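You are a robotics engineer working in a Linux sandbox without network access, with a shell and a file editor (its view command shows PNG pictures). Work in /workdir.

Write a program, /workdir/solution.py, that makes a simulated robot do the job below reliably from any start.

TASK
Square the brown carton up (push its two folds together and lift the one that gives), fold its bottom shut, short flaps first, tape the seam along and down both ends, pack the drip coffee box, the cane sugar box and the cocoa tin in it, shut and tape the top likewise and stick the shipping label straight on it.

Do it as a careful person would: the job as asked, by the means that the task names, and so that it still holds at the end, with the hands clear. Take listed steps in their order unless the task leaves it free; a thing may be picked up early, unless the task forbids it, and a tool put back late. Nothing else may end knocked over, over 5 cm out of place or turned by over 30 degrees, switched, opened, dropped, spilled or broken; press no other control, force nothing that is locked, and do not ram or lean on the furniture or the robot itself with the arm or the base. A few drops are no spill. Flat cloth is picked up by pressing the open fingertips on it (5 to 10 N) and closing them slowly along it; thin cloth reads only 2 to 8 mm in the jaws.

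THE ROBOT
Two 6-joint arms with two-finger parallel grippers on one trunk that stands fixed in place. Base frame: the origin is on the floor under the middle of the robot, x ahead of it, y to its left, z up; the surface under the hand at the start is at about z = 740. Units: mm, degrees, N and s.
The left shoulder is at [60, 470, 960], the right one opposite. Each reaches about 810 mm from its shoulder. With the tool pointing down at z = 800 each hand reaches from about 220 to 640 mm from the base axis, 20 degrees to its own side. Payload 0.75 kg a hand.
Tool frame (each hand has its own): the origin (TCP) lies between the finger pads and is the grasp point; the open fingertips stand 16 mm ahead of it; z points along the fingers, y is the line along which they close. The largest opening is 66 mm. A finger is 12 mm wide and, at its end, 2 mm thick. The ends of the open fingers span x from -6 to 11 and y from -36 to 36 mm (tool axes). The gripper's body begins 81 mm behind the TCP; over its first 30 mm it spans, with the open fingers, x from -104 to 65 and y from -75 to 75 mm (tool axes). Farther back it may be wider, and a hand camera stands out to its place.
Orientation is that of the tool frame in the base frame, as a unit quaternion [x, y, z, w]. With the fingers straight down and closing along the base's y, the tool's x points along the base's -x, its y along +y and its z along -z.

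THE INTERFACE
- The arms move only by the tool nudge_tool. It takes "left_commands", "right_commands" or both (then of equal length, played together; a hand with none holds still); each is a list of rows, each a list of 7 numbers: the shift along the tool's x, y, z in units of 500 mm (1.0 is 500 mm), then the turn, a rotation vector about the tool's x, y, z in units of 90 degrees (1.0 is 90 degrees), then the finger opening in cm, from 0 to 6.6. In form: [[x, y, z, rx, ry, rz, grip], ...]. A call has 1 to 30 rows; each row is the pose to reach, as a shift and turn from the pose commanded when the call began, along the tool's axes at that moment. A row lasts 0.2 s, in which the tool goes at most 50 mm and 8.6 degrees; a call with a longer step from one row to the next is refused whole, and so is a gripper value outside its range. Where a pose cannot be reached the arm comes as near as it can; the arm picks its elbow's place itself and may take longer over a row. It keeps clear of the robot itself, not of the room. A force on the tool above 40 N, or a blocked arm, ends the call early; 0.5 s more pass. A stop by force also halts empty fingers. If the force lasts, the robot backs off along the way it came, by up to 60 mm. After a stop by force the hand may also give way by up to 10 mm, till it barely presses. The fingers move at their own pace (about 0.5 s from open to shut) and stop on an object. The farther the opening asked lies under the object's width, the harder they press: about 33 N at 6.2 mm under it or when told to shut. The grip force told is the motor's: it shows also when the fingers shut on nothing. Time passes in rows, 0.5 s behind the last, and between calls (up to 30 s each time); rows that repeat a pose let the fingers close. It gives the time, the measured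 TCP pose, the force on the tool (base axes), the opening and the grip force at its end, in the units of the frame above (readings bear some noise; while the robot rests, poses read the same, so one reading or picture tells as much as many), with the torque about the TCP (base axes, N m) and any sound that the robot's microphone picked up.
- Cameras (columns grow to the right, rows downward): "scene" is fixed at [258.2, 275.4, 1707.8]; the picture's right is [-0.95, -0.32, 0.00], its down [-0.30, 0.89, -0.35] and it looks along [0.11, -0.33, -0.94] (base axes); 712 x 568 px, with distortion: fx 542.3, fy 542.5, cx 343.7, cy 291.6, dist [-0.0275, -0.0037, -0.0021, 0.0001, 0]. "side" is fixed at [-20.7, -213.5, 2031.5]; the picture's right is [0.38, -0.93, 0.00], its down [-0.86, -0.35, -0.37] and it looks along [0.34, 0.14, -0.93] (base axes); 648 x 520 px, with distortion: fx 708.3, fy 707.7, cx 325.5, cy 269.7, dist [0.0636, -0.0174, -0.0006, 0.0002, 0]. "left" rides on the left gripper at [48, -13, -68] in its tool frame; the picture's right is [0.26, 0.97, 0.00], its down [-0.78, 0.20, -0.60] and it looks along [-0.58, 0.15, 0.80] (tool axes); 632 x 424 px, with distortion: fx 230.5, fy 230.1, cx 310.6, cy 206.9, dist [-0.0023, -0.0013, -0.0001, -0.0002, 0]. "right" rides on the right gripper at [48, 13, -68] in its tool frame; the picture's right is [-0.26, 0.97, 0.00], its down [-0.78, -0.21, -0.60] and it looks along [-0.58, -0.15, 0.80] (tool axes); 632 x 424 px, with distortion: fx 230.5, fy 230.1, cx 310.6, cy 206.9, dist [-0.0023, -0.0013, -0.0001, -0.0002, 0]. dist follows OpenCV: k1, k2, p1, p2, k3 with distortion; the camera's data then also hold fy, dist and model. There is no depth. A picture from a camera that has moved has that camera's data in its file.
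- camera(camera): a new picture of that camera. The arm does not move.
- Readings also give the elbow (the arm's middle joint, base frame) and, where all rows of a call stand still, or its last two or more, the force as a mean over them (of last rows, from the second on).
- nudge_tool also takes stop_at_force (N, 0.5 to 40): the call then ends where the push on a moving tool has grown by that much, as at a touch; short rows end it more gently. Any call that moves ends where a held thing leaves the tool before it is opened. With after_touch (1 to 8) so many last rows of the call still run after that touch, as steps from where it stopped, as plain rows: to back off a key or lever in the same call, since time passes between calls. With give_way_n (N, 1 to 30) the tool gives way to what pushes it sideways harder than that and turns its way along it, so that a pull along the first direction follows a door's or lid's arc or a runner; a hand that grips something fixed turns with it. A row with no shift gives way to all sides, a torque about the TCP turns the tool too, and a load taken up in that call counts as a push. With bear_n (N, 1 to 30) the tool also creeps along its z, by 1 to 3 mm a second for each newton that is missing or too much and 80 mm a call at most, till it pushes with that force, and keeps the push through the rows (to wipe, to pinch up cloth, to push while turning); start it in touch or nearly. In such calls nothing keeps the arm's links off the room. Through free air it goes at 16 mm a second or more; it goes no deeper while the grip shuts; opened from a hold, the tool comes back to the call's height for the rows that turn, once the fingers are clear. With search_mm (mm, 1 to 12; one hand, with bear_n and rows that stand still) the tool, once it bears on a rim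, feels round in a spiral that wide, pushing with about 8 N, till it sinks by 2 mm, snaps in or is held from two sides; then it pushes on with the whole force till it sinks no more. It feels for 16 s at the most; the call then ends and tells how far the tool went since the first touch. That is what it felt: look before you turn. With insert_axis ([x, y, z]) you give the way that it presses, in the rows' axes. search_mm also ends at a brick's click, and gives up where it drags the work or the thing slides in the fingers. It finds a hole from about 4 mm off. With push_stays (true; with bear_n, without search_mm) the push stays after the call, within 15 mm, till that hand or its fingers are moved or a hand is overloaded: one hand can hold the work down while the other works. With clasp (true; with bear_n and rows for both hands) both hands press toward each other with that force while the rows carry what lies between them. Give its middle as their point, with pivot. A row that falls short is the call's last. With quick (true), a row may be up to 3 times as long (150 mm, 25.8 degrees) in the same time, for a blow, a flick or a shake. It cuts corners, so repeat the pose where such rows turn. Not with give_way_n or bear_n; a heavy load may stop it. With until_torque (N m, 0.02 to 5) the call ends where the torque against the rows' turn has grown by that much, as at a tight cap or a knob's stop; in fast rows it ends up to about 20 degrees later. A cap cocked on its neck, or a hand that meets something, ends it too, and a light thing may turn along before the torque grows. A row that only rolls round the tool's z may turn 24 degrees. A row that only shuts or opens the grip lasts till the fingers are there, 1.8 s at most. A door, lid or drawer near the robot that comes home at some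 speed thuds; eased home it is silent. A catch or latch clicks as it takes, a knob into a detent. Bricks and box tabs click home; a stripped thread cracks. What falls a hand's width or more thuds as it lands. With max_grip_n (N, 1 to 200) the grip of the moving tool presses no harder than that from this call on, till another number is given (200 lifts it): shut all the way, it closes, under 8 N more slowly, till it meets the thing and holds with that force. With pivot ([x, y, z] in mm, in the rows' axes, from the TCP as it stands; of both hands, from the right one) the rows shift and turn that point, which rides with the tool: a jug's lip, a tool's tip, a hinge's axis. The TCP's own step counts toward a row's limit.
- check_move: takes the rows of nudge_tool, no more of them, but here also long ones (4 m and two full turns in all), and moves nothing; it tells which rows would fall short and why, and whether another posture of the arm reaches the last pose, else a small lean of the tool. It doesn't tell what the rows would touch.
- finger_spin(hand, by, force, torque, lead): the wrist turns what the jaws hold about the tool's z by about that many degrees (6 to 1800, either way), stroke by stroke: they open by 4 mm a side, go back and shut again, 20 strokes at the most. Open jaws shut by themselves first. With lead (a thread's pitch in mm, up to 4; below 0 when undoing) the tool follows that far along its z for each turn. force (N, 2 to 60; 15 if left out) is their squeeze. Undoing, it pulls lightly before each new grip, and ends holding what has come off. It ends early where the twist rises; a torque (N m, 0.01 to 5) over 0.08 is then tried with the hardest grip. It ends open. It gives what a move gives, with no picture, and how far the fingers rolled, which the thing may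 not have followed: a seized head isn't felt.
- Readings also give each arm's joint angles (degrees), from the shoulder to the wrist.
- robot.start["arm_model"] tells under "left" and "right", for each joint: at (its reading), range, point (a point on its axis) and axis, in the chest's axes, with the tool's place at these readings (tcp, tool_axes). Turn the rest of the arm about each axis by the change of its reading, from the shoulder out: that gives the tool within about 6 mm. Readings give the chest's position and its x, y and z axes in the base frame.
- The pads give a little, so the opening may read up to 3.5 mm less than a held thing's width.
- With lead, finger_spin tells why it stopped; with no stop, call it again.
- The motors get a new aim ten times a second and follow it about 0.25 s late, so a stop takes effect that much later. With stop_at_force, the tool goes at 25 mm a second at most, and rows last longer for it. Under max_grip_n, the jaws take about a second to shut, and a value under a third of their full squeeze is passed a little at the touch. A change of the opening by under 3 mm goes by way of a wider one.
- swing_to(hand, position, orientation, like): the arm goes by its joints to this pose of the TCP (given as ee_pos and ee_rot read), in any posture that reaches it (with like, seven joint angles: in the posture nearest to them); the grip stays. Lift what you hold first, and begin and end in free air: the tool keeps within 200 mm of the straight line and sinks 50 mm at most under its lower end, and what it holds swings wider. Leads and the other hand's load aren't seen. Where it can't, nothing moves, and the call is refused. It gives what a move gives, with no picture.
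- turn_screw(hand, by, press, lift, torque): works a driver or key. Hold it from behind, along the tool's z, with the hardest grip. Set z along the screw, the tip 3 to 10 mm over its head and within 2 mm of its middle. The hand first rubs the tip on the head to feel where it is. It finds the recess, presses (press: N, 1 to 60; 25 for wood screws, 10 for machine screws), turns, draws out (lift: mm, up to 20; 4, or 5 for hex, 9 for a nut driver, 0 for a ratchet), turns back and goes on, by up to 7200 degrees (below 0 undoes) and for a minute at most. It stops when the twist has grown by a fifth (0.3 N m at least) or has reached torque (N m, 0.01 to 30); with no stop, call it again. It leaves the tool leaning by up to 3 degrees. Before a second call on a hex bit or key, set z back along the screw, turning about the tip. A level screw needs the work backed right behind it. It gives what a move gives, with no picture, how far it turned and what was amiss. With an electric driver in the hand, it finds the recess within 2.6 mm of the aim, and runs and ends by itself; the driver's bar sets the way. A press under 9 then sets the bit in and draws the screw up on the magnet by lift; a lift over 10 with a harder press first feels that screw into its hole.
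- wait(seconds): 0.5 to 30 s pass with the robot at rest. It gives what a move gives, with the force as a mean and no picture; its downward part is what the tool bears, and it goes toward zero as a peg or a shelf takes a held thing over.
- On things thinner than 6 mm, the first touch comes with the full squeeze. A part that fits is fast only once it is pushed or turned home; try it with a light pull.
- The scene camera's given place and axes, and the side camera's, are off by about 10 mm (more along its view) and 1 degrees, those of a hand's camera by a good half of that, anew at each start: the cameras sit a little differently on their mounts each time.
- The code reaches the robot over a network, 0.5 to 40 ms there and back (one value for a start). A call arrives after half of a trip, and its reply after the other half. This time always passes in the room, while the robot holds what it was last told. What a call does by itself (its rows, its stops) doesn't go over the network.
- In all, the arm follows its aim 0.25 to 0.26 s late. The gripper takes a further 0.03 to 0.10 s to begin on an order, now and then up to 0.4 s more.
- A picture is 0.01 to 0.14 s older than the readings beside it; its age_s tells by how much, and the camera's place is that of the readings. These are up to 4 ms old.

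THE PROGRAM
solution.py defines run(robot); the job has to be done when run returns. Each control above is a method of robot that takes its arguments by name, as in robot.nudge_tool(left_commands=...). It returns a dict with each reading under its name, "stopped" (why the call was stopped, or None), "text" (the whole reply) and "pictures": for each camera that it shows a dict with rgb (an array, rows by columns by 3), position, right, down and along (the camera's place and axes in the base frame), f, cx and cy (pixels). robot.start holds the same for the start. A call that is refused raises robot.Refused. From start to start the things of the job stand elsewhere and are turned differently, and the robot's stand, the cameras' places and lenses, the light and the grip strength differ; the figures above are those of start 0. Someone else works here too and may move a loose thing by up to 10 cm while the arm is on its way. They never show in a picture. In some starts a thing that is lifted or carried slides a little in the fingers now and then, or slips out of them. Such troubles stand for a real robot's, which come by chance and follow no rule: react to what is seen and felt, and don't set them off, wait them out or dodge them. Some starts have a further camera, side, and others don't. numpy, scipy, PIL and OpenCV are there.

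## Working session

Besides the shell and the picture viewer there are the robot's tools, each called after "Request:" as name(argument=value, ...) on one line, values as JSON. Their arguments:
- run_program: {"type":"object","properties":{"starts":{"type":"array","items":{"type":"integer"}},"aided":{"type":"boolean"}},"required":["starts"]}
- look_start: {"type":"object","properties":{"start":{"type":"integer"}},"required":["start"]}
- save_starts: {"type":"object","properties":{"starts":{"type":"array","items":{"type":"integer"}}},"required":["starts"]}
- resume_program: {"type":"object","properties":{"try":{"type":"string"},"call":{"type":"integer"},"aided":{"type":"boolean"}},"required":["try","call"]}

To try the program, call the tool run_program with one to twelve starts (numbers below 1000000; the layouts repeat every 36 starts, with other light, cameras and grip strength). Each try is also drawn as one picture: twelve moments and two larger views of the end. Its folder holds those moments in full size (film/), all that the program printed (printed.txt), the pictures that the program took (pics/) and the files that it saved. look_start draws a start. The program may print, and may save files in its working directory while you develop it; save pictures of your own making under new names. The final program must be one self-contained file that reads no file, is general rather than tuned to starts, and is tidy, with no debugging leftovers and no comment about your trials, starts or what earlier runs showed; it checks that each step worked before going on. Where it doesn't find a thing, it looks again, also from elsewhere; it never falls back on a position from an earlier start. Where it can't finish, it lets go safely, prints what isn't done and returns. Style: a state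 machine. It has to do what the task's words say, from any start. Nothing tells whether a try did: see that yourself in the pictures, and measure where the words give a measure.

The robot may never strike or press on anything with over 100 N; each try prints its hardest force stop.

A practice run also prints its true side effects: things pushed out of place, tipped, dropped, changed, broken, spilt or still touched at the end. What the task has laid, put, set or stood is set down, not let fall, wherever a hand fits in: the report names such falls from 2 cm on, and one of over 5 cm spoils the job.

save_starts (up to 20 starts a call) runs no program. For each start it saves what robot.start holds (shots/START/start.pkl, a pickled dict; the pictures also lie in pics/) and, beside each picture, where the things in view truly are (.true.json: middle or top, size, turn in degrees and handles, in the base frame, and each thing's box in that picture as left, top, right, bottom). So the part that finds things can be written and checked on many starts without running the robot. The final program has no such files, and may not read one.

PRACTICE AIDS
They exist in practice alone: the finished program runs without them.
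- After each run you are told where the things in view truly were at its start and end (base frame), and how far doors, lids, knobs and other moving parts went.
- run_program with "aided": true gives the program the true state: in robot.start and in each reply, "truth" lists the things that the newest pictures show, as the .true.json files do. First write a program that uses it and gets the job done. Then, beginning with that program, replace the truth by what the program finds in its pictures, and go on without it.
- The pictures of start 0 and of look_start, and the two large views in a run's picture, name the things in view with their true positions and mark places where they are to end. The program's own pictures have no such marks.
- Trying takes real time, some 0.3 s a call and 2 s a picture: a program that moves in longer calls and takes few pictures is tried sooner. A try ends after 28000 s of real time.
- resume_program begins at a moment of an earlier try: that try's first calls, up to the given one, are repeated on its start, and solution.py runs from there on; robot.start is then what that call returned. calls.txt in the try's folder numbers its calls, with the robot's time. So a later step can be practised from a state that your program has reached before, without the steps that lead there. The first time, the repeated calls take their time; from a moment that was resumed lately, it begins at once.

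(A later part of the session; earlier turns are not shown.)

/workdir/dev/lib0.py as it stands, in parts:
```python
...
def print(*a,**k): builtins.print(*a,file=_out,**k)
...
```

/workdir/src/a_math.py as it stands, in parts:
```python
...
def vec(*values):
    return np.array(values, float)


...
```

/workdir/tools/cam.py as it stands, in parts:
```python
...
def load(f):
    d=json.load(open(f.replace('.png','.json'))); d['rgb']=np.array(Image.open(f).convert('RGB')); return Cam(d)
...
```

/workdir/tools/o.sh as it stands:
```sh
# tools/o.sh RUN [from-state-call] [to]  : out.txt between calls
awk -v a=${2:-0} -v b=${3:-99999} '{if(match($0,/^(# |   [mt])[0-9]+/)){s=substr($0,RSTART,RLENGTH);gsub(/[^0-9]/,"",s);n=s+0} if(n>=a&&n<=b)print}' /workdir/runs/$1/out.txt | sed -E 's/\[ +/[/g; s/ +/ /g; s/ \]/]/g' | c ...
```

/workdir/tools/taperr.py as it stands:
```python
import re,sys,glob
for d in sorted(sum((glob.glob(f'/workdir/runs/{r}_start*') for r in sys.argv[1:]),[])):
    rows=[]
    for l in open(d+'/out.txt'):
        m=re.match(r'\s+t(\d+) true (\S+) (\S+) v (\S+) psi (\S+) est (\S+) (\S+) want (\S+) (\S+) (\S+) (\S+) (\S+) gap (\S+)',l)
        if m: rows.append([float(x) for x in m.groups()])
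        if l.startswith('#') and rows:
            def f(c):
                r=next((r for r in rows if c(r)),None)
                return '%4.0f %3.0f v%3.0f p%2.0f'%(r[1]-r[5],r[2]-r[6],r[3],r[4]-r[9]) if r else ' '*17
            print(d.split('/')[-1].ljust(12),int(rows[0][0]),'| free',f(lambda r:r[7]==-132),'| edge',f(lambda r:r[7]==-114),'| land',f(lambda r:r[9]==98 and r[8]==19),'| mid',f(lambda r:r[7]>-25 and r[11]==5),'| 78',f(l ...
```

View /workdir/view/m.png

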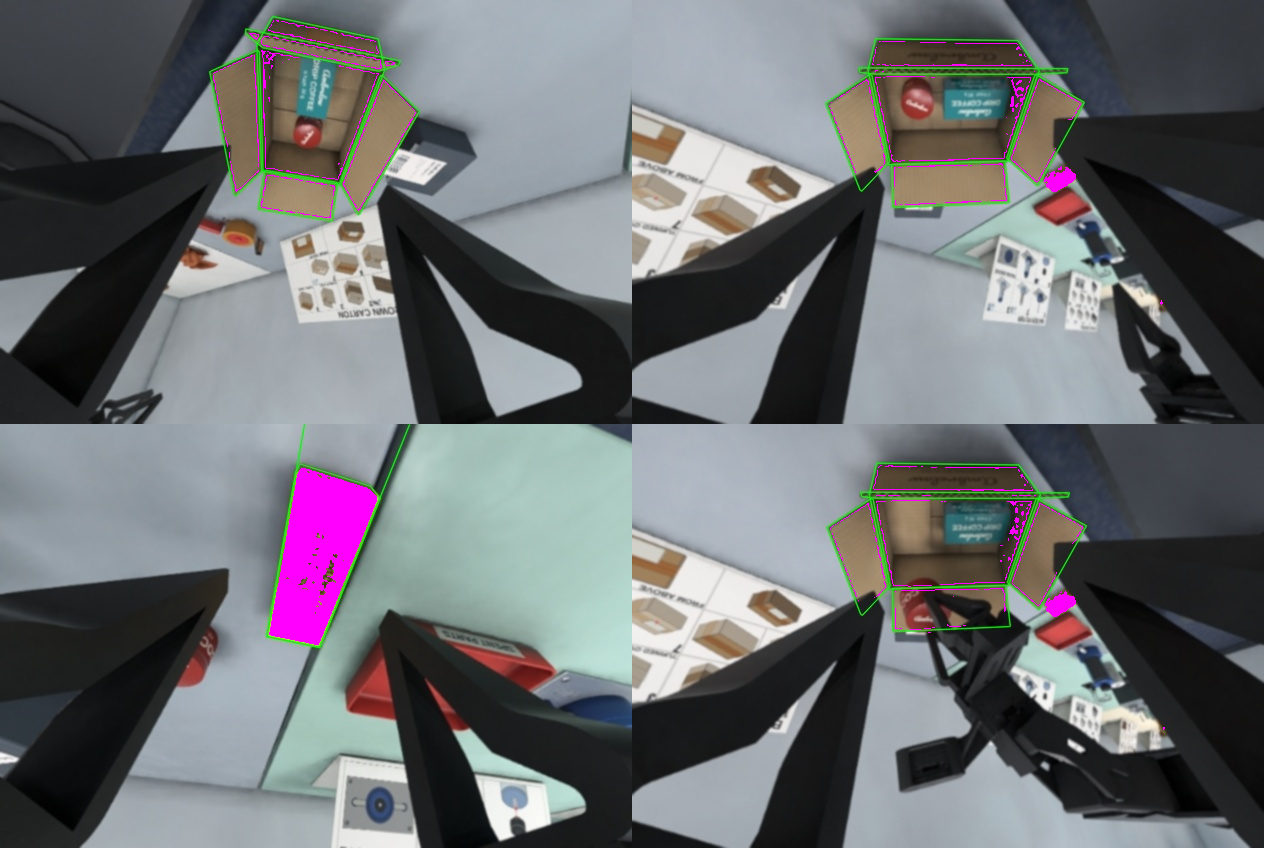

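```bash
cd /workdir && cat src/g_taping.py; python3 tools/taperr.py 073 | grep -E 'start(42|58|53)'
```

```text
# ------------------------------------------------------------------------------------------------ taping

GUN_GRIP = (vec(-192, 33.2, -3), pitched(0, 90, 180))   # the TCP's pose in the gun's frame
GUN_MASS_CENTRE, GUN_WEIGHT = vec(-130, 45, 0), 3.5
LOWERING = ((30, 310, 50), (10, 260, 50), (-40, 235, 55), (-70, 195, 60), (-60, 100, 65))   # a hanging gun: u, z, pitch
HANDLE_LEANS = ((0, 90), (0, 70), (0, 110), (90, 70), (90, 110), (0, 50), (0, 130), (90, 55), (90, 125))   # swing, pitch
ROLLER = 12.0
END_WALL = OUTER_LENGTH + ROLLER
DOWN_THE_END, NEAR_EDGE = -48, -4   # heights over the top: of the strip's ends, and of the end wall's upper edge


def with_gun(roller, axes, grip, push=NONE):
    return Pose(roller + axes @ grip[0], axes @ grip[1], 0, push)


def bear_gun(arm, grip):
    arm.tip = -grip[1].T @ grip[0]
    arm.load = grip[1].T @ (GUN_MASS_CENTRE - grip[0]), GUN_WEIGHT


def gun_lift(gun, twist, x):
    """The hand's way from where it grips the lying gun, askew by twist: it turns the gun on the table, rolls it up
    over its back edge, so that its weight does not twist it in the fingers, and lifts it."""
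    grip = (GUN_GRIP[0] - 7 * Z, GUN_GRIP[1])
    across, edge = turn(90 * Z), vec(-106, 114, -29)
    pivot = vec(x, -470, GUN_HEIGHT) + across @ (edge - grip[0] * LEVEL)
    first = with_gun(gun.at(*-GUN_HANDLE[:2], GUN_HEIGHT), turn(gun.heading * Z), grip)
    path = [first._replace(R=turn(twist * Z) @ first.R)]
    for roll in np.linspace(0, 72, 13):
        axes = across @ turn(-roll * X)
        path.append(with_gun(pivot - axes @ edge + (2 + roll / 30) * Z, axes, grip))
    return path + [path[-1].shifted(vec(10, 0, 60)), Pose(vec(520, -470, 1060), pitched(0, 0), 0, NONE)]


def tip_gun_over(hands, gun):
    """Push a gun that stands on its roll over, so that it comes to lie with its hub up. The fingers rise as they
    push, or it would only slide."""
    arm = hands.right
    arm.tip = TIP
    keys = ((70, 190), (70, 60), (45, 60), (10, 95), (-15, 108), (-50, 116), (-50, 190))
    hands.move(right=hands.enter(arm, [[arm.pose(gun.at(125, v, TABLE + z), pitch, grip=0) for v, z in keys]
                                       for pitch in (90, 75, 60, 45)], ("gun",)), step=12)


def grip_handle(hands):
    hands.grip(hands.right, 0, 5)
    if not 16 < hands.gap(hands.right) < 32:
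        hands.grip(hands.right, OPEN)
        raise Setback("the gun's handle is not in the fingers")


def rehang_gun(hands, gun, home, hub_down):
    """Lift the gun by its handle's end till it hangs from the fingers, and lay it down at home with its hub up."""
    def path(swing, pitch, roll, rounds):
        def hand(point, heading, pitch, grip=0, swing=0):
            return arm.pose(point + (TABLE + 5) * Z, pitch, heading + swing, roll + swing, grip)

        first = gun.heading + 180 * hub_down
        last = first + wrap(home.heading - first) + 360 * rounds
        taken = gun.at(-42, 0, 0 if hub_down else 8)
        return [*(hand(taken + z * Z, first, pitch, grip, swing) for z, grip in ((70, OPEN), (0, 50), (80, 0))),
                *(hand(over.at(30, 0, 310), heading, 90) for heading in np.linspace(first, last, 4)),
                *(hand(over.at(u, 0, z), last, pitch) for u, z, pitch in LOWERING),
                hand(home.at(-42, 0, 10), last, 85), hand(home.at(-42, 0, 130), last, 85, 50)]

    arm = hands.right
    arm.tip = TIP
    over = Frame(*home.at(max(0, 420 - home.origin[0]))[:2], home.heading)   # from there it is drawn home
    poses = hands.enter(arm, [path(*lean, roll, rounds) for lean in HANDLE_LEANS
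                              for rounds in (0, 1, -1) for roll in (0, 180)], ("gun",))
    hands.move(right=poses[1], step=12)
    grip_handle(hands)
    arm.holding = "gun"
    try:
        hands.move(right=poses[2:-1], step=15)
    finally:
        arm.holding = None
        hands.grip(arm, 50)
    hands.move(right=poses[-1])


def measure_grip(eyes, grip, spread):
    """How far the gun sits otherwise in the right hand than grip has it."""
    hands = eyes.hands
    picture = eyes.snap(hands.right)
    picture.slack = picture.slack / 4
    shape, red = held_gun(hands.where(hands.right), grip, spread), picture.mask("red")

    def likeness(x):
        expected = picture.filled(picture.silhouette(shape.hulls(x)))
        return (expected & red).sum() / (expected | red).sum()

    guess = max((vec(slid, 0, 0, 0) for slid in range(-60, 31, 3)), key=likeness)
    if abs(guess[0]) > 24:
        raise Setback("the gun has slid in the fingers")
    sighting = fit(shape, guess, [picture])
    return sighting.x if sighting.quality > 0.15 else guess


class TapeRun:
    """One strip of tape: up the carton's +u end, along the seam and down the other end, feeling for the edges and
    listening for the tape as it comes off the roll.

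    A key gives the roller's goal in the seam's plane: how far along, how high over the top, the gun's lean, and the
    push along and down. The leans are such that the pushes do not pry the fingers open."""

    def __init__(self, eyes, box, grip, bare):
        self.eyes, self.hands, self.arm, self.box, self.grip = eyes, eyes.hands, eyes.hands.right, box, grip
        self.along, self.top = -box.u, box.at(z=5.5)
        self.bare = bare          # which of the TAPE_SPOTS have no tape yet
        self.first_gap = self.hands.gap(self.arm)
        self.prying = -1          # which way the push pries the fingers open
        self.offset = NONE        # where the roller was felt to be, less where the readings have it
        self.heard_at = -math.inf
        self.detours = [-12, 12, 0, -24, 24]
        self.aside, self.trim, self.key = 0.0, 0.0, (-END_WALL - 5, 65, 145, 0, 0)

    def held(self):
        """The grip, turned by as much as the fingers are pried open."""
        wider = max(0, self.hands.gap(self.arm) - self.first_gap - 0.1)
        pry = self.prying * (3 * wider + min(2.5, 5 * max(0, wider - 0.15)))
        return self.grip[0], turn(pry * Z) @ self.grip[1]

    def look(self):
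        change = measure_grip(self.eyes, self.held(), vec(2, 2, 6, 2))
        slid = abs(change[0]) > 9
        self.grip, self.offset = shifted_grip(self.grip, change * (slid, 1, 1, 0)), self.offset * (not slid)

    def pose(self, key):
        along, height, lean, push, press = key
        co, si = cos_sin(lean)
        x, y = -self.along * co - Z * si, Z * co - self.along * si
        roller = self.top - self.offset + self.along * along + Z * height + self.box.v * (self.aside - self.trim)
        return with_gun(roller, np.column_stack([x, y, np.cross(x, y)]), self.held(), push * self.along - press * Z)

    @property
    def place(self):
        d = self.hands.tip(self.arm) + self.offset - self.top
        return vec(d @ self.along, d[2])

    def go(self, *keys, step=10):
        """Move through keys; returns what was heard on the way."""
        before = len(self.hands.sounds)
        route = between([self.key, *keys], lambda d: max(2, norm(d[:2]) / step, abs(d[2]) / 4))
        bear_gun(self.arm, self.held())
        self.hands.move(right=[self.pose(key) for key in route], step=max(step, 24))
        self.key = keys[-1]
        bear_gun(self.arm, self.held())
        self.trim = np.clip(0.7 * self.trim + 0.3 * self.hands.lag(self.arm) @ self.box.v, -10, 10)
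        if "rip" in self.hands.sounds[before:]:
            self.heard_at = self.key[0]
        return self.hands.sounds[before:]

    def felt(self, axis, value):
        """Take it that the roller is at this value of an axis; returns how far off it seemed."""
        miss = self.place[axis] - value
        if abs(miss) > 30:
            raise Setback("the roller is not where it should be")
        self.offset = self.offset - (self.along, Z)[axis] * miss
        return miss

    def settle(self, axis, key):
        for _ in range(4):
            self.go(key)
            if abs(self.felt(axis, key[axis])) < 2:
                return
        raise Setback("the roller did not find the carton")

    def roll_to_edge(self, axis, sense, keys, expected):
        """Roll on till the surface falls away, and take the roller's place from that edge."""
        before = 0
        for key in keys:
            self.go(key)
            fell = max(0, sense * self.felt(axis, key[axis]))
            if key[1 - axis] > expected and (fell > 3.5 or fell + before > 5):
                fell += before
                break
            before = fell if fell > 1.2 else 0
        else:
            raise Setback("the roller did not find the carton's edge")
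        past = math.sqrt(ROLLER ** 2 - max(0, ROLLER - fell) ** 2)
        self.felt(axis, keys[0][axis] + sense * fell)
        self.felt(1 - axis, past + (OUTER_LENGTH if axis else NEAR_EDGE))
        self.key = (*self.place, *self.key[2:])

    def on_end(self, height, away=0, push=0):
        lean = ramp(self.top[2] + height - TABLE, (50, 143), (105, 170))
        return -END_WALL - away, height, lean, push, -push / 6

    def on_top(self, along, up=0, press=5):
        return along, ROLLER + up, ramp(along, (-97, 98), (-83, 90), (-20, 90), (78, 38)), press / 10, press

    def up_the_end(self):
        self.go(self.key)
        for push in (4, 5.5):
            self.look()
            self.go(self.on_end(30, 35), self.on_end(-5, 35), self.on_end(DOWN_THE_END, 35), step=20)
            self.go(self.on_end(DOWN_THE_END, 12))
            self.settle(0, self.on_end(DOWN_THE_END, 0, 2.5))
            self.roll_to_edge(0, 1, [self.on_end(height, 0, push) for height in range(DOWN_THE_END, 40, 8)], -24)
            self.go((-114, 24, self.key[2], 0, 0))
            if self.heard_at > -math.inf or not self.bare[:3].any():
                break
        self.blame_the_grip()
        self.go((-108, 24, 140, 0, 0))
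        self.look()
        self.land(-100)
        self.heard_at = -97

    def blame_the_grip(self):
        """While the gun is level, a miss in height comes from how it sits in the fingers, and will turn with it."""
        tilt = math.degrees(self.offset[2] / norm(self.grip[0]))
        self.grip, self.offset = (self.grip[0], turn(tilt * Z) @ self.grip[1]), self.offset * LEVEL

    def land(self, along):
        """Set the roller down on the top; if it drops over the edge instead, a little farther on."""
        for up, press in ((14, 0), (7, 0), (0, 4.5)):
            self.go(self.on_top(along, up, press))
        if self.place[1] < ROLLER - 6 or self.place[0] < along - 4:
            self.go(self.on_top(along - 8, 14, 0))
            self.offset = self.offset - 9 * self.along
            self.go(self.on_top(along, 14, 0))
        self.settle(1, self.on_top(along, 0, 4.5))

    def step_on_top(self, along):
        """Roll a little way, and hop over what may stop the roller."""
        for _ in range(3):
            self.go(self.on_top(along))
            stuck = self.place[0]
            if stuck > along - 8:
                self.felt(1, ROLLER)
                return
            self.key = self.on_top(stuck)
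            self.go(self.on_top(stuck, 12, 0), self.on_top(stuck + 16, 12, 0), self.on_top(stuck + 16))
        raise Setback("the roller is stuck")

    def roll_on_top(self, goal):
        """Roll to a place. Where no tape has come off for a stretch, go back and try again a little to one side."""
        while self.key[0] < goal:
            self.step_on_top(min(goal, self.key[0] + 20))
            here = self.key[0]
            if not self.bare[3:-3][abs(TAPE_SPOTS[3:-3, 0] + here) < 30].all():
                self.heard_at = here
            if here - self.heard_at > 32 and self.detours:
                self.go(self.on_top(here, 14, 0))
                self.aside = self.detours.pop(0)
                self.land(max(-101, self.heard_at - 20))

    def along_the_seam(self):
        """Once the tape holds the flaps, the left hand makes way and pins the carton beside the seam."""
        def pin(u, v, z, pitch, heading=self.box.heading - 58, press=0):
            return left.pose(self.box.at(u, v, z), pitch, heading, grip=0, push=-press * Z)

        left = self.hands.left
        self.roll_on_top(-20)
        self.hands.move(left=left.pose(self.box.at(-55, 0, 40), 45), step=12)
        self.hands.move(left=[pin(-70, 90, 60, 58, None), pin(-60, 90, 60, 45), pin(0, 62, 25, 32)], step=30)
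        self.hands.move(left=pin(0, 62, 9, 32, press=10), step=6)
        self.roll_on_top(78)
        self.roll_to_edge(1, -1, [self.on_top(along, 0, 4.5) for along in range(84, 150, 6)], 85)

    def down_the_end(self):
        """Roll down the far end, from just under its edge, and lean the gun till its blade cuts the tape."""
        def on_wall(height, push=4, lean=24):
            return END_WALL + 7 * (push == 0), height, lean, -push, 0

        def roll(*heights):
            for height in heights:
                self.go(on_wall(height, lean=24 + 6 * (height < -30)))
                self.felt(0, END_WALL)

        self.go(on_wall(8, 0, 38), on_wall(-4, 0))
        self.look()
        self.prying, self.heard_at = 1, -math.inf
        for first, aside in ((-5, 0), (-1, -10), (1, 20)):
            self.aside += aside
            self.go(on_wall(first, 0))
            self.settle(0, on_wall(first - 3, 3))
            for _ in range(4):
                roll(first)
                if self.place[1] > first - 3:
                    break
            roll(-12, -20, -29, -38)
            if self.heard_at > -math.inf or not self.bare[-3:].any():
                break
            self.go(on_wall(-38, 0))
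        roll(DOWN_THE_END, DOWN_THE_END - 6)
        for lean in range(36, 70, 6):
            if self.go(on_wall(DOWN_THE_END - 6, lean=lean))[-1:] == ["snap"]:
                break

    def leave(self):
        """Back off the carton and fly the gun over it to the near end."""
        along, height, lean = self.key[:3]
        if abs(along) > OUTER_LENGTH:
            along = math.copysign(END_WALL + 40, along)
        self.go((along, height + 6, lean, 0, 0))
        self.go((along, 60, ramp(along, (-160, 120), (160, 70)), 0, 0), (-END_WALL - 50, 60, 120, 0, 0), step=24)


073_start42  246 | free    1 -11 v -1 p-3 | edge    0   1 v -3 p-3 | land    2   2 v -2 p 1 | mid    3   1 v -1 p 1 | 78    1   1 v  0 p 1 | far    0  -7 v  3 p 4
073_start42  382 | free    0  -4 v -7 p-1 | edge    0   1 v -6 p-1 | land    1   2 v -1 p 1 | mid    3   1 v -2 p 1 | 78    0   1 v -4 p 0 | far   -1  -4 v -2 p 2
073_start42  630 | free    1  -4 v -7 p-1 | edge    1   0 v -7 p-1 | land   -2   0 v -3 p-1 | mid    1   0 v -0 p 0 | 78    0   2 v -0 p 1 | far   -3  -2 v  3 p 1
073_start42  770 | free    0  -4 v -5 p-1 | edge    1   1 v -6 p-3 | land    5   2 v -1 p 2 | mid   11   1 v -2 p 3 | 78    7  -1 v -1 p 2 | far   -3  -2 v -1 p 4
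073_start53  220 | free    2  -4 v  2 p-1 | edge    0   0 v  2 p-1 | land    0   1 v  4 p 0 | mid    1   1 v  1 p 0 | 78   -1   1 v  2 p 0 | far   -6   1 v  3 p 0
073_start53  540 | free   -1  -4 v -2 p-1 | edge    0  -3 v -2 p-2 | land    1   1 v  1 p 0 | mid    6   1 v -0 p 1 | 78    4   0 v  1 p 1 | far   -4  -1 v  5 p 1
073_start58  217 | free    0  -7 v -2 p-2 | edge   -1   3 v -3 p-2 | land    3   3 v -2 p 1 | mid    7   0 v  1 p 2 | 78    2   1 v -0 p 1 | far   -5  -2 v  4 p 2
073_start58  475 | free   -1  -4 v -3 p-1 | edge   -1   5 v -3 p-2 | land    5   3 v -3 p 1 | mid    9   1 v -5 p 3 | 78    9   0 v -2 p 2 | far    0  -3 v -2 p 2
```

```bash
cd /workdir && grep -E '^(#|!!)' runs/073_start42/out.txt | cut -c1-60 | tr '\n' ';'; echo; W=140 tools/o.sh 073_start80 72 100 | head -40
```

```text
# 0 calibrate t=0 real=0;# 55 survey t=70 real=164;# 64 clear_table t=79 real=184;# 77 clear_table t=104 real=231;!! clear_table: the drip coffee box is not in the fingers;# 87 clear_table t=124 real=266;# 108 clear_table t=157 real=331;# 120 clear_table t=180 real=372;# 120 lay_out t=180 real=372;# 133 square t=200 real=410;# 155 stand_up t=238 real=489;# 181 shut t=277 real=562;# 214 check_flaps t=352 real=702;# 223 hold t=362 real=719;# 229 tape t=370 real=734;!! tape: the roller did not find the carton;# 325 check_gun t=510 real=1046;# 329 check_tape t=513 real=1053;# 357 hold t=544 real=1111;# 365 tape t=554 real=1129;# 445 check_gun t=672 real=1409;# 450 check_tape t=678 real=1418;# 465 turn_over t=696 real=1447;# 483 splay t=731 real=1510;# 504 pack t=772 real=1571;# 524 check_packing t=805 real=1623;# 527 pack t=807 real=1627;# 544 check_packing t=836 real=1672;# 547 pack t=838 real=1677;# 564 check_packing t=867 real=1728;# 567 shut t=870 real=1733;# 597 check_flaps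 t=941 real=1856;# 606 hold t=951 real=1873;# 613 tape t=959 real=1888;# 711 check_gun t=1095 real=2309;# 716 check_tape t=1102 real=2321;# 745 hold t=1133 real=2387;# 753 tape t=1143 real=2410;# 834 check_gun t=1262 real=2786;# 839 check_tape t=1268 real=2796;# 854 stick_label t=1284 real=2829;# 912 check_label t=1372 real=3029;# 926 end t=1389 real=3061;
 m72 l [394 95 769] e[2 1 1] F[1 0 1] g66 
 m73 l [394 95 769] e[1 1 1] F[-1 1 3] g50 
 m74 l [359 384 874] e[-1 -1 1] F[4 -2 -2] g50 
 m75 l [358 386 853] e[-2 1 0] F[-4 -1 -1] g50 
 m76 l [359 386 769] e[-1 1 1] F[-3 0 7] g50 
 m77 l [360 386 769] e[0 1 1] F[1 0 0] g62 
 m78 l [360 385 873] e[0 0 0] F[4 -1 0] g66 
# 78 clear_table t=104 real=211
 enter 78 left room 7 option [1] [50 21 101 -45 32 68]
 m80 l [496 104 787] e[-1 0 -1] F[-3 4 2] g0 
 m81 l [497 102 785] e[1 -2 5] F[-4 3 5] g0 
 m82 l [498 102 785] e[2 -2 7] F[-5 4 8] g0 
 m83 l [443 134 785] e[-2 0 0] F[5 -4 3] g0 
 m84 l [443 132 879] e[-1 -2 1] F[-1 0 -3] g0 
 m87 l [375 187 925] e[-2 0 -3] F[0 0 2] g66 
 find [89] red q 0.97 [442.2 135.3 0.5] 0.0s
 find [89] red q 0.82 [437.2 137.6 64.4] 0.1s
 = cocoa tin [442.2 135.3] err [2.2 1.3] 0
 enter 89 left room 14 option [0] [41 20 96 0 48 0]
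 m91 l [426 151 827] e[-1 2 0] F[-5 4 0] g66 
 find [93] red q 0.99 [442.2 135.7 0.5] 0.0s
 find [93] red q 0.55 [440.6 139.3 35.5] 0.2s
 = cocoa tin [442.2 135.7] err [2.2 1.7] -0
 m94 l [442 138 790] e[0 2 0] F[-4 3 1] g66 
 m95 l [443 137 766] e[1 2 0] F[1 -1 2] g66 
 m96 l [443 137 765] e[0 2 -1] F[-2 1 4] g53 
 m97 l [578 403 869] e[-2 3 -2] F[-5 1 0] g53 
 m98 l [578 400 849] e[-2 0 -2] F[-7 0 -1] g53 
 m99 l [579 402 766] e[-1 2 0] F[1 -1 1] g53 
 m100 l [580 402 765] e[0 2 -1] F[1 -1 1] g64 
```

```bash
cd /workdir && W=150 tools/o.sh 073_start42 280 326 | grep -vE '^ m[0-9]+ r.*g2[0-9] *$' | head -70; echo ......;  W=130 tools/o.sh 073_start42 660 711 | grep -E '^ t|fit|!!'
```

```text
 t280 true 81 12 v 0 psi 39 est 80 11 want 78 12 38 0 5 gap 21.7 rip
 t281 true 84 12 v 0 psi 39 est 83 12 want 84 12 38 0 4 gap 21.7
 t282 true 90 12 v 2 psi 39 est 89 12 want 90 12 38 0 4 gap 21.7 rip
 t283 true 96 12 v 4 psi 39 est 95 12 want 96 12 38 0 4 gap 21.7
 t284 true 102 12 v 3 psi 39 est 102 12 want 102 12 38 0 4 gap 21.7
 t285 true 119 2 v -4 psi 40 est 113 6 want 108 12 38 0 4 gap 21.9
 t286 true 128 -10 v 3 psi 28 est 128 -3 want 128 -4 24 0 0 gap 21.9
 fit [288] q 0.58 [-1.3 -2. 1.5 -1.5]
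 t289 true 121 -1 v -3 psi 24 est 129 -5 want 128 -5 24 0 0 gap 21.9
 t290 true 122 -9 v -6 psi 26 est 124 -6 want 120 -8 24 -3 0 gap 21.9
 t291 true 122 -6 v -6 psi 25 est 121 -4 want 120 -8 24 -3 0 gap 21.9
 m292 r [293 36 913] e[-1 -1 2] F[-2 2 -8] g22 D47 
 t292 true 122 -6 v -7 psi 25 est 120 -3 want 120 -5 24 -4 0 gap 21.9
 t293 true 121 -14 v -5 psi 26 est 120 -11 want 120 -12 24 -4 0 gap 21.9
 t294 true 121 -21 v -3 psi 26 est 121 -18 want 120 -20 24 -4 0 gap 21.9
 t295 true 121 -30 v -8 psi 26 est 120 -27 want 120 -29 24 -4 0 gap 21.9
 t296 true 122 -42 v -8 psi 33 est 125 -44 want 120 -38 30 -4 0 gap 22.5
 t297 true 132 -36 v -14 psi 25 est 129 -37 want 128 -38 24 0 0 gap 22.7
 t298 true 130 2 v -22 psi 24 est 129 0 want 128 -1 24 0 0 gap 22.7
 t299 true 121 -1 v -20 psi 24 est 118 -2 want 120 -4 24 -3 0 gap 22.6
 t300 true 121 -1 v -21 psi 25 est 121 -2 want 120 -4 24 -3 0 gap 22.7
 t301 true 114 7 v -20 psi 23 est 113 6 want 120 -1 24 -4 0 gap 22.8
 t302 true 114 6 v -22 psi 23 est 120 5 want 120 -12 24 -4 0 gap 22.7
 t303 true 113 8 v -22 psi 20 est 121 3 want 120 -20 24 -4 0 gap 22.2
 t304 true 114 6 v -25 psi 18 est 118 6 want 120 -29 24 -4 0 gap 21.6
 t305 true 114 6 v -25 psi 26 est 136 -13 want 120 -38 30 -4 0 gap 22.3
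 t306 true 130 -26 v -29 psi 21 est 120 -26 want 128 -38 24 0 0 gap 21.8
 m307 r [295 49 918] e[3 -2 1] F[0 0 -8] g22 D48 
 t307 true 133 2 v -7 psi 25 est 127 -3 want 128 1 24 0 0 gap 22.0
 t308 true 117 5 v -3 psi 23 est 110 1 want 120 -2 24 -3 0 gap 22.0
 t309 true 111 10 v -7 psi 23 est 115 7 want 120 -2 24 -3 0 gap 22.0
 t310 true 98 12 v -3 psi 22 est 106 11 want 120 -2 24 -3 0 gap 21.9
 t311 true 84 12 v -5 psi 22 est 106 12 want 120 -2 24 -3 0 gap 21.8
!! tape: the roller did not find the carton
 m312 l [420 -7 1028] e[0 1 3] F[0 0 -2] g0 
 t313 true 122 9 v -14 psi 24 est 160 6 want 160 4 24 0 0 gap 21.8 rip
 t315 true -214 60 v -20 psi 120 est -171 59 want -170 60 120 0 0 gap 21.8 snap
 m320 r [439 -605 747] e[0 -2 3] F[2 0 -2] g46 
 m321 r [440 -607 878] e[2 -3 4] F[0 0 -3] g46 
# 325 check_gun t=510 real=1046
......
 t660 true 23 13 v -3 psi 69 est 22 12 want 20 12 69 0 5 gap 21.8 rip
 t661 true 43 13 v -2 psi 59 est 42 12 want 40 12 58 0 5 gap 21.8 rip
 t662 true 61 12 v 0 psi 48 est 59 13 want 60 12 48 0 5 gap 22.0 rip
 t663 true 81 11 v -0 psi 39 est 81 9 want 78 12 38 0 5 gap 21.5 rip
 t664 true 83 12 v 3 psi 38 est 84 12 want 84 12 38 0 4 gap 21.5
 t665 true 88 12 v 2 psi 38 est 89 12 want 90 12 38 0 4 gap 21.5 rip
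 t666 true 95 12 v 3 psi 38 est 95 12 want 96 12 38 0 4 gap 21.5
 t667 true 101 12 v 1 psi 38 est 102 12 want 102 12 38 0 4 gap 21.5
 t668 true 114 5 v -4 psi 38 est 115 5 want 108 12 38 0 4 gap 21.8
 t669 true 125 -6 v 3 psi 25 est 128 -4 want 128 -4 24 0 0 gap 21.8
 fit [671] q 0.37 [-1.8 0. -7.7 -2.5]
 t672 true 124 -11 v 30 psi 25 est 126 -8 want 128 -5 24 0 0 gap 21.8
 t673 true 122 -13 v 28 psi 26 est 122 -7 want 120 -8 24 -3 0 gap 21.6
 t674 true 121 -11 v 26 psi 26 est 120 -6 want 120 -5 24 -4 0 gap 21.6
 t675 true 122 -16 v 26 psi 26 est 120 -9 want 120 -12 24 -4 0 gap 21.6
 t676 true 122 -25 v 27 psi 26 est 120 -18 want 120 -20 24 -4 0 gap 21.6
 t677 true 121 -34 v 27 psi 27 est 123 -32 want 120 -29 24 -4 0 gap 22.2
 t678 true 121 -44 v 25 psi 31 est 117 -36 want 120 -38 30 -4 0 gap 22.1
 t679 true 130 -45 v 24 psi 26 est 131 -41 want 128 -38 24 0 0 gap 22.2
 t680 true 127 -6 v 13 psi 26 est 128 -1 want 128 -1 24 0 0 gap 22.2
 t681 true 121 -11 v 17 psi 26 est 126 -11 want 120 -4 24 -3 0 gap 22.6
 t682 true 122 -7 v 17 psi 25 est 119 -4 want 120 -4 24 -3 0 gap 22.7
 t683 true 123 -8 v 16 psi 26 est 119 -2 want 120 -1 24 -4 0 gap 22.7
 t684 true 121 -16 v 15 psi 25 est 120 -11 want 120 -12 24 -4 0 gap 22.7
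 t685 true 121 -25 v 16 psi 26 est 120 -19 want 120 -20 24 -4 0 gap 22.7
 t686 true 121 -32 v 17 psi 26 est 121 -27 want 120 -29 24 -4 0 gap 22.7
 t687 true 120 -43 v 17 psi 32 est 123 -42 want 120 -38 30 -4 0 gap 23.2
 t688 true 133 -41 v 15 psi 26 est 131 -37 want 128 -38 24 0 0 gap 23.3
 t689 true 125 -3 v 37 psi 25 est 123 2 want 128 1 24 0 0 gap 23.3
 t690 true 122 -6 v 37 psi 26 est 120 -1 want 120 -2 24 -3 0 gap 23.3
 t691 true 121 -5 v 36 psi 26 est 121 -2 want 120 1 24 -4 0 gap 23.6
 t692 true 122 -14 v 36 psi 26 est 118 -7 want 120 -12 24 -4 0 gap 23.4
 t693 true 121 -22 v 37 psi 26 est 120 -16 want 120 -20 24 -4 0 gap 23.4
 t694 true 122 -32 v 36 psi 26 est 120 -26 want 120 -29 24 -4 0 gap 23.5
 t695 true 120 -44 v 35 psi 32 est 120 -38 want 120 -38 30 -4 0 gap 23.5
 t696 true 130 -42 v 33 psi 26 est 132 -38 want 128 -38 24 0 0 gap 23.8
 t697 true 122 -55 v 35 psi 32 est 123 -51 want 120 -48 30 -4 0 gap 24.2
 t698 true 121 -59 v 36 psi 32 est 117 -51 want 120 -54 30 -4 0 gap 23.9
 t699 true 120 -64 v 33 psi 39 est 123 -59 want 120 -54 36 -4 0 gap 24.4
 t700 true 119 -62 v 34 psi 44 est 124 -60 want 120 -54 42 -4 0 gap 24.9
 t701 true 123 -61 v 34 psi 51 est 123 -56 want 120 -54 48 -4 0 gap 25.2 snap
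 t702 true 159 -49 v 33 psi 50 est 162 -45 want 160 -48 48 0 0 gap 25.2
 t704 true -208 31 v 31 psi 108 est -207 38 want -170 60 120 0 0 gap 21.7
```

```bash
cd /workdir && W=130 tools/o.sh 073_start42 412 440 | grep -E '^ t|fit|!!'; echo ....58; W=130 tools/o.sh 073_start58 264 285 | head -34
```

```text
 t412 true 25 13 v -5 psi 70 est 22 12 want 20 12 69 0 5 gap 21.9 rip
 t413 true 43 13 v -1 psi 59 est 41 12 want 40 12 58 0 5 gap 21.8 rip
 t414 true 62 12 v -1 psi 48 est 61 12 want 60 12 48 0 5 gap 21.8 rip
 t415 true 79 12 v -4 psi 38 est 79 11 want 78 12 38 0 5 gap 21.8 rip
 t416 true 82 12 v -2 psi 38 est 83 12 want 84 12 38 0 4 gap 21.8
 t417 true 88 12 v -3 psi 38 est 89 12 want 90 12 38 0 4 gap 21.8 rip
 t418 true 95 12 v -3 psi 38 est 95 12 want 96 12 38 0 4 gap 21.8
 t419 true 101 12 v -2 psi 38 est 101 12 want 102 12 38 0 4 gap 21.8
 t420 true 117 3 v -7 psi 39 est 115 5 want 108 12 38 0 4 gap 21.8
 t421 true 129 -7 v -2 psi 26 est 130 -3 want 128 -4 24 0 0 gap 21.5
 fit [423] q 0.37 [-1.7 -0.9 -2.3 -1.5]
 t424 true 127 -15 v 8 psi 26 est 127 -10 want 128 -5 24 0 0 gap 21.5
 t425 true 120 -14 v 8 psi 26 est 120 -7 want 120 -8 24 -3 0 gap 21.8
 t426 true 120 -14 v 5 psi 27 est 120 -7 want 120 -5 24 -4 0 gap 22.1
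 t427 true 119 -20 v 4 psi 27 est 122 -16 want 120 -12 24 -4 0 gap 22.3 rip
 t428 true 120 -26 v 6 psi 27 est 123 -25 want 120 -20 24 -4 0 gap 22.7
 t429 true 120 -32 v 6 psi 25 est 120 -29 want 120 -29 24 -4 0 gap 22.8
 t430 true 119 -41 v 4 psi 31 est 120 -38 want 120 -38 30 -4 0 gap 22.9
 t431 true 120 -51 v 3 psi 31 est 120 -47 want 120 -48 30 -4 0 gap 23.0 rip
 t432 true 120 -56 v 5 psi 31 est 120 -53 want 120 -54 30 -4 0 gap 23.0
 t433 true 120 -62 v 2 psi 39 est 120 -57 want 120 -54 36 -4 0 gap 23.4
 t434 true 120 -61 v 3 psi 44 est 120 -56 want 120 -54 42 -4 0 gap 23.7
 t435 true 120 -59 v 3 psi 49 est 120 -55 want 120 -54 48 -4 0 gap 23.8 snap
 t436 true 160 -48 v 4 psi 50 est 159 -44 want 160 -48 48 0 0 gap 23.6
 t438 true -192 40 v 19 psi 113 est -193 44 want -170 60 120 0 0 gap 21.5
....58
 m264 r [310 41 901] e[1 0 3] F[-2 4 -2] g22 
 t264 true 121 -24 v 6 psi 28 est 121 -17 want 120 -20 24 -4 0 gap 22.0 rip
 m265 r [310 40 891] e[1 0 2] F[-3 5 -2] g22 
 t265 true 120 -34 v 9 psi 27 est 120 -27 want 120 -29 24 -4 0 gap 22.0
 m266 r [311 38 881] e[1 -2 1] F[-2 12 -7] g22 
 t266 true 120 -45 v 7 psi 33 est 118 -37 want 120 -38 30 -4 0 gap 22.0
 m267 r [312 38 872] e[1 0 3] F[-3 5 -2] g22 
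 t267 true 121 -55 v 5 psi 35 est 120 -45 want 120 -48 30 -4 0 gap 22.0 rip
 m268 r [312 37 865] e[1 0 1] F[-3 3 -1] g22 
 t268 true 121 -62 v 3 psi 35 est 122 -55 want 120 -54 30 -4 0 gap 22.2
 m269 r [312 36 864] e[2 -2 0] F[-2 12 -7] g22 
 t269 true 121 -64 v 4 psi 41 est 121 -58 want 120 -54 36 -4 0 gap 22.4
 m270 r [312 37 863] e[2 -2 -1] F[-2 11 -6] g23 
 t270 true 121 -62 v 5 psi 46 est 125 -60 want 120 -54 42 -4 0 gap 22.8
 m271 r [309 38 862] e[-1 0 -1] F[-4 11 -6] g23 
 t271 true 122 -60 v 7 psi 51 est 124 -57 want 120 -54 48 -4 0 gap 23.1 snap
 m272 r [286 73 871] e[-3 0 2] F[0 -9 -4] g23 
 t272 true 160 -49 v 7 psi 51 est 162 -46 want 160 -48 48 0 0 gap 23.1
 m274 r [472 -204 978] e[1 0 1] F[-5 0 -5] g22 
 t274 true -191 44 v 20 psi 116 est -187 49 want -170 60 120 0 0 gap 21.6
 m275 r [520 -445 870] e[2 -1 4] F[1 0 -2] g22 
 m276 r [462 -275 912] e[-1 1 -2] F[1 1 -1] g10 
 STOP 277 in row 19 (right hand): the held thing left the tool; the commanded pose is now the measured
 m277 r [520 -470 746] e[0 0 1] F[5 -1 -2] g0 
!! tape: stopped in row 19 (right hand): the held thing left the tool; the commanded pose is now the measured one
 m278 l [431 0 1026] e[2 2 -1] F[0 0 -3] g0 r [518 -469 866] e[-2 1 6] F[-1 1 -3] g0 
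# 282 check_gun t=431 real=838
 m284 r [399 -501 1009] e[-2 -1 -3] F[0 0 1] g66 
 find [286] red q 0.92 [534.2 -383. 62.7] 0.1s
 = pose hub up [534.2 -383.] 63 true [526.0, -394.0, 769.0] 63.0 0
 enter 286 right room 14 option [0] [7 30 91 0 60 -56]
```

```bash
cd /workdir && python3 - <<'E'
import pickle,glob,re
exec(open('/workdir/src/a_math.py').read()); exec(open('/workdir/src/b_arm.py').read())
np.set_printoptions(precision=0,suppress=True,linewidth=170)
for run,ns in (('073_start58',[207,210,213,215,217,225,235,245,255,262,268,271,272,273,274,275,276,277]),('073_start58',[470,475,490,510,520,528,529,530,531,532,533,534])):
    log=pickle.load(open(f'runs/{run}/log.pkl','rb'))[0]
    for k,_,r in log:
        if k in ns and 'right_ee_pos' in r:
            t=r['truth']; t=t['things'] if isinstance(t,dict) else t; g=[x for x in t if x['name']=='red tape gun']
            if not g: continue
            g=g[0]; R=Rotation.from_quat(r['right_ee_rot']).as_matrix(); p=vec(*r['right_ee_pos'])
            print(k,p,'handle',R.T@(g['handles'][0]-p),'centre',R.T@(g['centre']-p),r['right_finger_gap'],r['right_gripper_force'])
E
grep -E '^  fit' runs/073_start58/out.txt | awk 'NF<10' | head -20
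python3 - <<'E'
import glob,re
# lateral place of the roller before and after each look at the grip
rows=[]
for f in sorted(glob.glob('/workdir/runs/07[0-3]_*/out.txt')):
    L=[l for l in open(f) if re.match(r'   t\d|  fit',l)]
    for i,l in enumerate(L):
        if l.startswith('  fit') and 0<i<len(L)-3 and 'want 128 -4' in L[i-1]:
            v=[int(m[1]) for x in L[i-6:i+6] if (m:=re.search(r' v (-?\d+)',x))]
            rows.append((f.split('/')[3],l.strip(),v))
for r in rows:
    x=[float(a) for a in r[1].split('[')[2].strip(']').split()]
    if abs(x[2])>1.4 or float(r[1].split()[3])<0.45: print(*r)
print(len(rows))
E
```

```text
207 [ 482. -554.  760.] handle [-46.   1.  -8.] centre [ 48. -14.  -8.] 46.1 0.1
210 [ 480. -554.  762.] handle [-45.   2.  -7.] centre [ 49. -14.  -8.] 45.8 0.1
213 [ 516. -476.  762.] handle [-44.  -1.  -7.] centre [ 50. -16.  -6.] 21.9 33.6
215 [ 442. -480.  820.] handle [-36.   1. -11.] centre [ 58. -14.  -9.] 21.9 33.2
217 [ 546. -313. 1064.] handle [-37.   6. -10.] centre [58. -9. -7.] 21.9 33.4
225 [ 552. -328.  882.] handle [-34.   4.  -9.] centre [ 59. -12.  -7.] 21.9 33.2
245 [ 410.  -99. 1115.] handle [-48.   4. -13.] centre [ 46. -12.  -7.] 21.9 33.4
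255 [ 260.  138. 1070.] handle [-50.  -3. -15.] centre [ 43. -20.  -9.] 21.9 32.7
262 [ 235.  179. 1016.] handle [-50.  -6. -14.] centre [ 44. -19. -11.] 22.0 33.0
268 [243. 163. 985.] handle [-52.  -6. -14.] centre [ 43. -17. -12.] 22.2 33.1
271 [ 265.  127. 1022.] handle [-50.  -7. -15.] centre [ 45. -11. -10.] 23.1 33.2
272 [ 243.  161. 1032.] handle [-50.  -8. -15.] centre [ 45. -12. -10.] 23.1 32.8
273 [ 410.  -96. 1164.] handle [-45.   2. -16.] centre [ 48. -12.  -4.] 21.9 32.8
274 [ 549. -319. 1125.] handle [-31.   8. -14.] centre [62. -8. -2.] 21.6 33.2
275 [ 520. -482. 1060.] handle [-38.   7. -17.] centre [55. -9. -3.] 21.6 33.0
276 [ 453. -480.  883.] handle [ 83. -13. -30.] centre [149. -51.  27.] 9.8 32.8
470 [ 515. -475.  762.] handle [-43.  -0.  -8.] centre [ 51. -17.  -6.] 21.4 33.1
475 [ 584. -246.  992.] handle [-36.   7.  -9.] centre [58. -9. -7.] 21.4 33.1
490 [ 590. -259.  878.] handle [-33.   4.  -8.] centre [ 60. -13.  -7.] 21.4 33.3
510 [259. 153. 998.] handle [-52.  -2. -14.] centre [ 41. -18. -10.] 21.4 32.7
520 [221. 204. 943.] handle [-51.  -6. -14.] centre [ 42. -19. -11.] 21.4 33.1
528 [246. 170. 938.] handle [-52.  -6. -13.] centre [ 43. -13. -10.] 22.6 33.7
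529 [253. 158. 950.] handle [-51.  -5. -14.] centre [ 43. -11.  -9.] 22.8 33.0
530 [228. 190. 959.] handle [-51.  -6. -14.] centre [ 43. -12. -10.] 22.8 32.9
531 [ 425.  -50. 1093.] handle [-45.   5. -15.] centre [ 48. -10.  -4.] 21.9 32.7
532 [ 587. -255. 1054.] handle [-38.   9. -12.] centre [55. -6. -3.] 21.9 33.1
533 [ 518. -481. 1057.] handle [-45.   6. -15.] centre [49. -9. -5.] 21.9 33.0
  fit [214] q 0.58 [-1.5  3.3  0.4 -1.4]
  fit [219] q 0.69 [-0.7 -1.2  2.5  1.3]
  fit [235] q 0.71 [-0.4 -0.3  0.4 -1.6]
  fit [259] q 0.36 [-0.9  0.8 -2.  -2.1]
  fit [472] q 0.63 [-1.9  4.1  0.5 -0.8]
  fit [477] q 0.71 [-0.3 -1.7  1.9  0.7]
  fit [493] q 0.69 [-0.2 -0.2  0.7 -1.2]
  fit [517] q 0.41 [-0.6  0.2 -2.5 -2.9]
070_start20 fit [269] q 0.39 [ 1.7 -0.5 -1.3 -1.6] [-1, -2, -1, 0, -7, 3, 4, 6, 9, 6, 6]
070_start20 fit [522] q 0.40 [-1.1  0.2 -0.3 -1.8] [-8, -9, -9, -9, -16, -6, -6, -4, -7, -4, -7]
070_start21 fit [497] q 0.43 [-0.1  0.1  0.7 -1.5] [2, 2, 1, -1, -4, 2, 1, -1, -2, -2, -2]
070_start23 fit [254] q 0.42 [-1.4  1.4 -1.2 -1.2] [1, -1, 4, 3, -4, 3, 11, 8, 8, 8, 8]
070_start23 fit [497] q 0.41 [-0.9  0.2 -1.1 -1.4] [-1, -3, -2, -2, -7, 3, 5, 7, 4, 5, 5]
070_start26 fit [319] q 0.46 [ 0.1 -2.  -1.5 -0.7] [-2, 1, 0, -3, -5, 1, 3, 3, 4, 1, 2]
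070_start30 fit [245] q 0.29 [-0.8  0.3 -2.2 -1.3] [-3, -3, -1, -2, -8, 0, 3, 3, 3, 1, 2]
070_start30 fit [491] q 0.57 [-0.5  2.7 -2.9 -4. ] [-9, -9, -7, -9, -14, -6, 5, 4, 5, 4, 4]
070_start34 fit [379] q 0.43 [-6.5  0.2  1.  -0.6] [4, 3, 4, 4, -3, 3, 2, 1, -1, 0, -1]
070_start34 fit [633] q 0.38 [-0.1  0.3  0.2 -1.4] [1, 3, 3, 3, -2, 3, 4, 5, 3, 3, 1]
070_start36 fit [241] q 0.40 [-2.4 -0.2 -2.   0.2] [-4, -3, -2, -4, -9, 1, 6, 8, 4, 5, 2]
070_start36 fit [489] q 0.40 [-2.2 -0.5 -2.  -1.4] [-2, -3, -1, -4, -9, 1, 5, 6, 6, 8, 8]
070_start38 fit [258] q 0.46 [-0.1 -0.4 -1.5 -1.5] [-4, -3, -3, -4, -9, -2, 5, 4, 4, 1, -1]
070_start38 fit [512] q 0.65 [-1.8 -1.   4.4  0.1] [1, 1, 0, -2, -6, 3, -12, -11, -14, -12, -13]
070_start38 fit [637] q 0.60 [-1.2  0.5  5.9  0. ] [17, 18, 18, 17, 8, 19, 2, -1, 0, 1, -1]
070_start39 fit [244] q 0.44 [-1.4 -0.1 -2.4 -0.5] [-2, -3, -2, -2, -9, -1, 6, 7, 6, 4, 4]
072_start37 fit [255] q 0.34 [-0.7 -0.   0.9 -0.7] [0, 3, 2, 0, -2, 6, 4, 1, 1, 1, -1]
072_start37 fit [503] q 0.40 [-2.5 -2.3  3.3 -0.7] [6, 6, 6, 6, 0, 12, -6, -2, -3, -7, -5]
072_start40 fit [275] q 0.36 [-1.5 -0.5 -1.1 -1.3] [-7, -8, -5, -8, -12, -2, -2, -2, 1, 0, 0]
072_start40 fit [523] q 0.36 [-1.1  0.3 -1.9 -2. ] [-3, -4, -3, -7, -10, -4, 6, 4, 4, 4, 5]
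072_start43 fit [259] q 0.50 [-3.5 -1.7 -1.7 -0.7] [0, -1, 0, 0, -4, 2, 4, 3, 3, 3, 1]
072_start43 fit [504] q 0.61 [ 0.5 -1.3 -2.  -1.3] [-1, 1, 0, 0, -5, 3, 9, 5, 5, 6, 3]
072_start45 fit [259] q 0.32 [-2.8 -1.1 -1.7 -0.1] [-1, 0, 0, -1, -5, -2, 6, 4, 3, 2, 2]
072_start45 fit [506] q 0.43 [-2.7 -1.2 -1.4 -1.1] [-2, -2, -1, -2, -6, -1, 3, 4, 3, 3, 4]
072_start46 fit [266] q 0.55 [-1.3 -2.4  1.5 -1.1] [9, 10, 10, 8, 2, 10, 2, 4, 3, 3, 3]
072_start46 fit [616] q 0.29 [-5.4  2.2 -0.5  1. ] [8, 8, 7, 10, 10, 13, 16, 20, 15, 15, 16]
072_start48 fit [260] q 0.37 [-2.8 -0.2  0.8 -2. ] [6, 5, 5, 4, 0, 10, 5, 5, 6, 1, 0]
073_start32 fit [537] q 0.42 [-1.6 -0.8 -1.3 -1.9] [-2, -2, 0, -4, -9, -1, 2, 5, 3, 3, 4]
073_start42 fit [288] q 0.58 [-1.3 -2.   1.5 -1.5] [0, 2, 4, 3, -4, 3, -3, -6, -6, -7, -5]
073_start42 fit [423] q 0.37 [-1.7 -0.9 -2.3 -1.5] [-2, -3, -3, -2, -7, -2, 8, 8, 5, 4, 6]
073_start42 fit [671] q 0.37 [-1.8  0.  -7.7 -2.5] [3, 2, 3, 1, -4, 3, 30, 28, 26, 26, 27]
073_start49 fit [294] q 0.42 [-1.5 -1.7 -1.8 -0.5] [3, 6, 5, 4, -3, 5, 11, 7, 7, 5, 5]
073_start52 fit [538] q 0.43 [-1.1 -1.1 -0.9 -1.6] [-2, -1, -1, -3, -7, 2, 4, 3, 2, 4, 2]
073_start53 fit [262] q 0.56 [ 0.2 -1.4 -4.7 -0.9] [4, 3, 3, 4, -3, 3, 19, 13, 13, 14, 13]
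073_start55 fit [290] q 0.31 [ 1.3  2.1 -3.6 -1.3] [-2, -1, -3, -3, -7, -2, 14, 12, 11, 11, 9]
073_start58 fit [259] q 0.36 [-0.9  0.8 -2.  -2.1] [0, 3, 3, 5, -1, 4, 13, 8, 7, 9, 6]
073_start58 fit [517] q 0.41 [-0.6  0.2 -2.5 -2.9] [-2, -1, -1, -4, -9, -2, 9, 10, 7, 8, 8]
073_start80 fit [272] q 0.50 [-0.7 -1.1 -2.6 -0.7] [3, 2, 3, 1, -5, 4, 10, 9, 5, 7, 6]
68
```

```bash
cd /workdir && python3 - <<'E'
import cv2,numpy as np
ims=[cv2.resize(cv2.imread(f'runs/073_start42/see_{n:04d}.jpg'),(632,424)) for n in (288,671)]
cv2.imwrite('view/m.png',np.hstack(ims))
E
```

```text
(no output)
```

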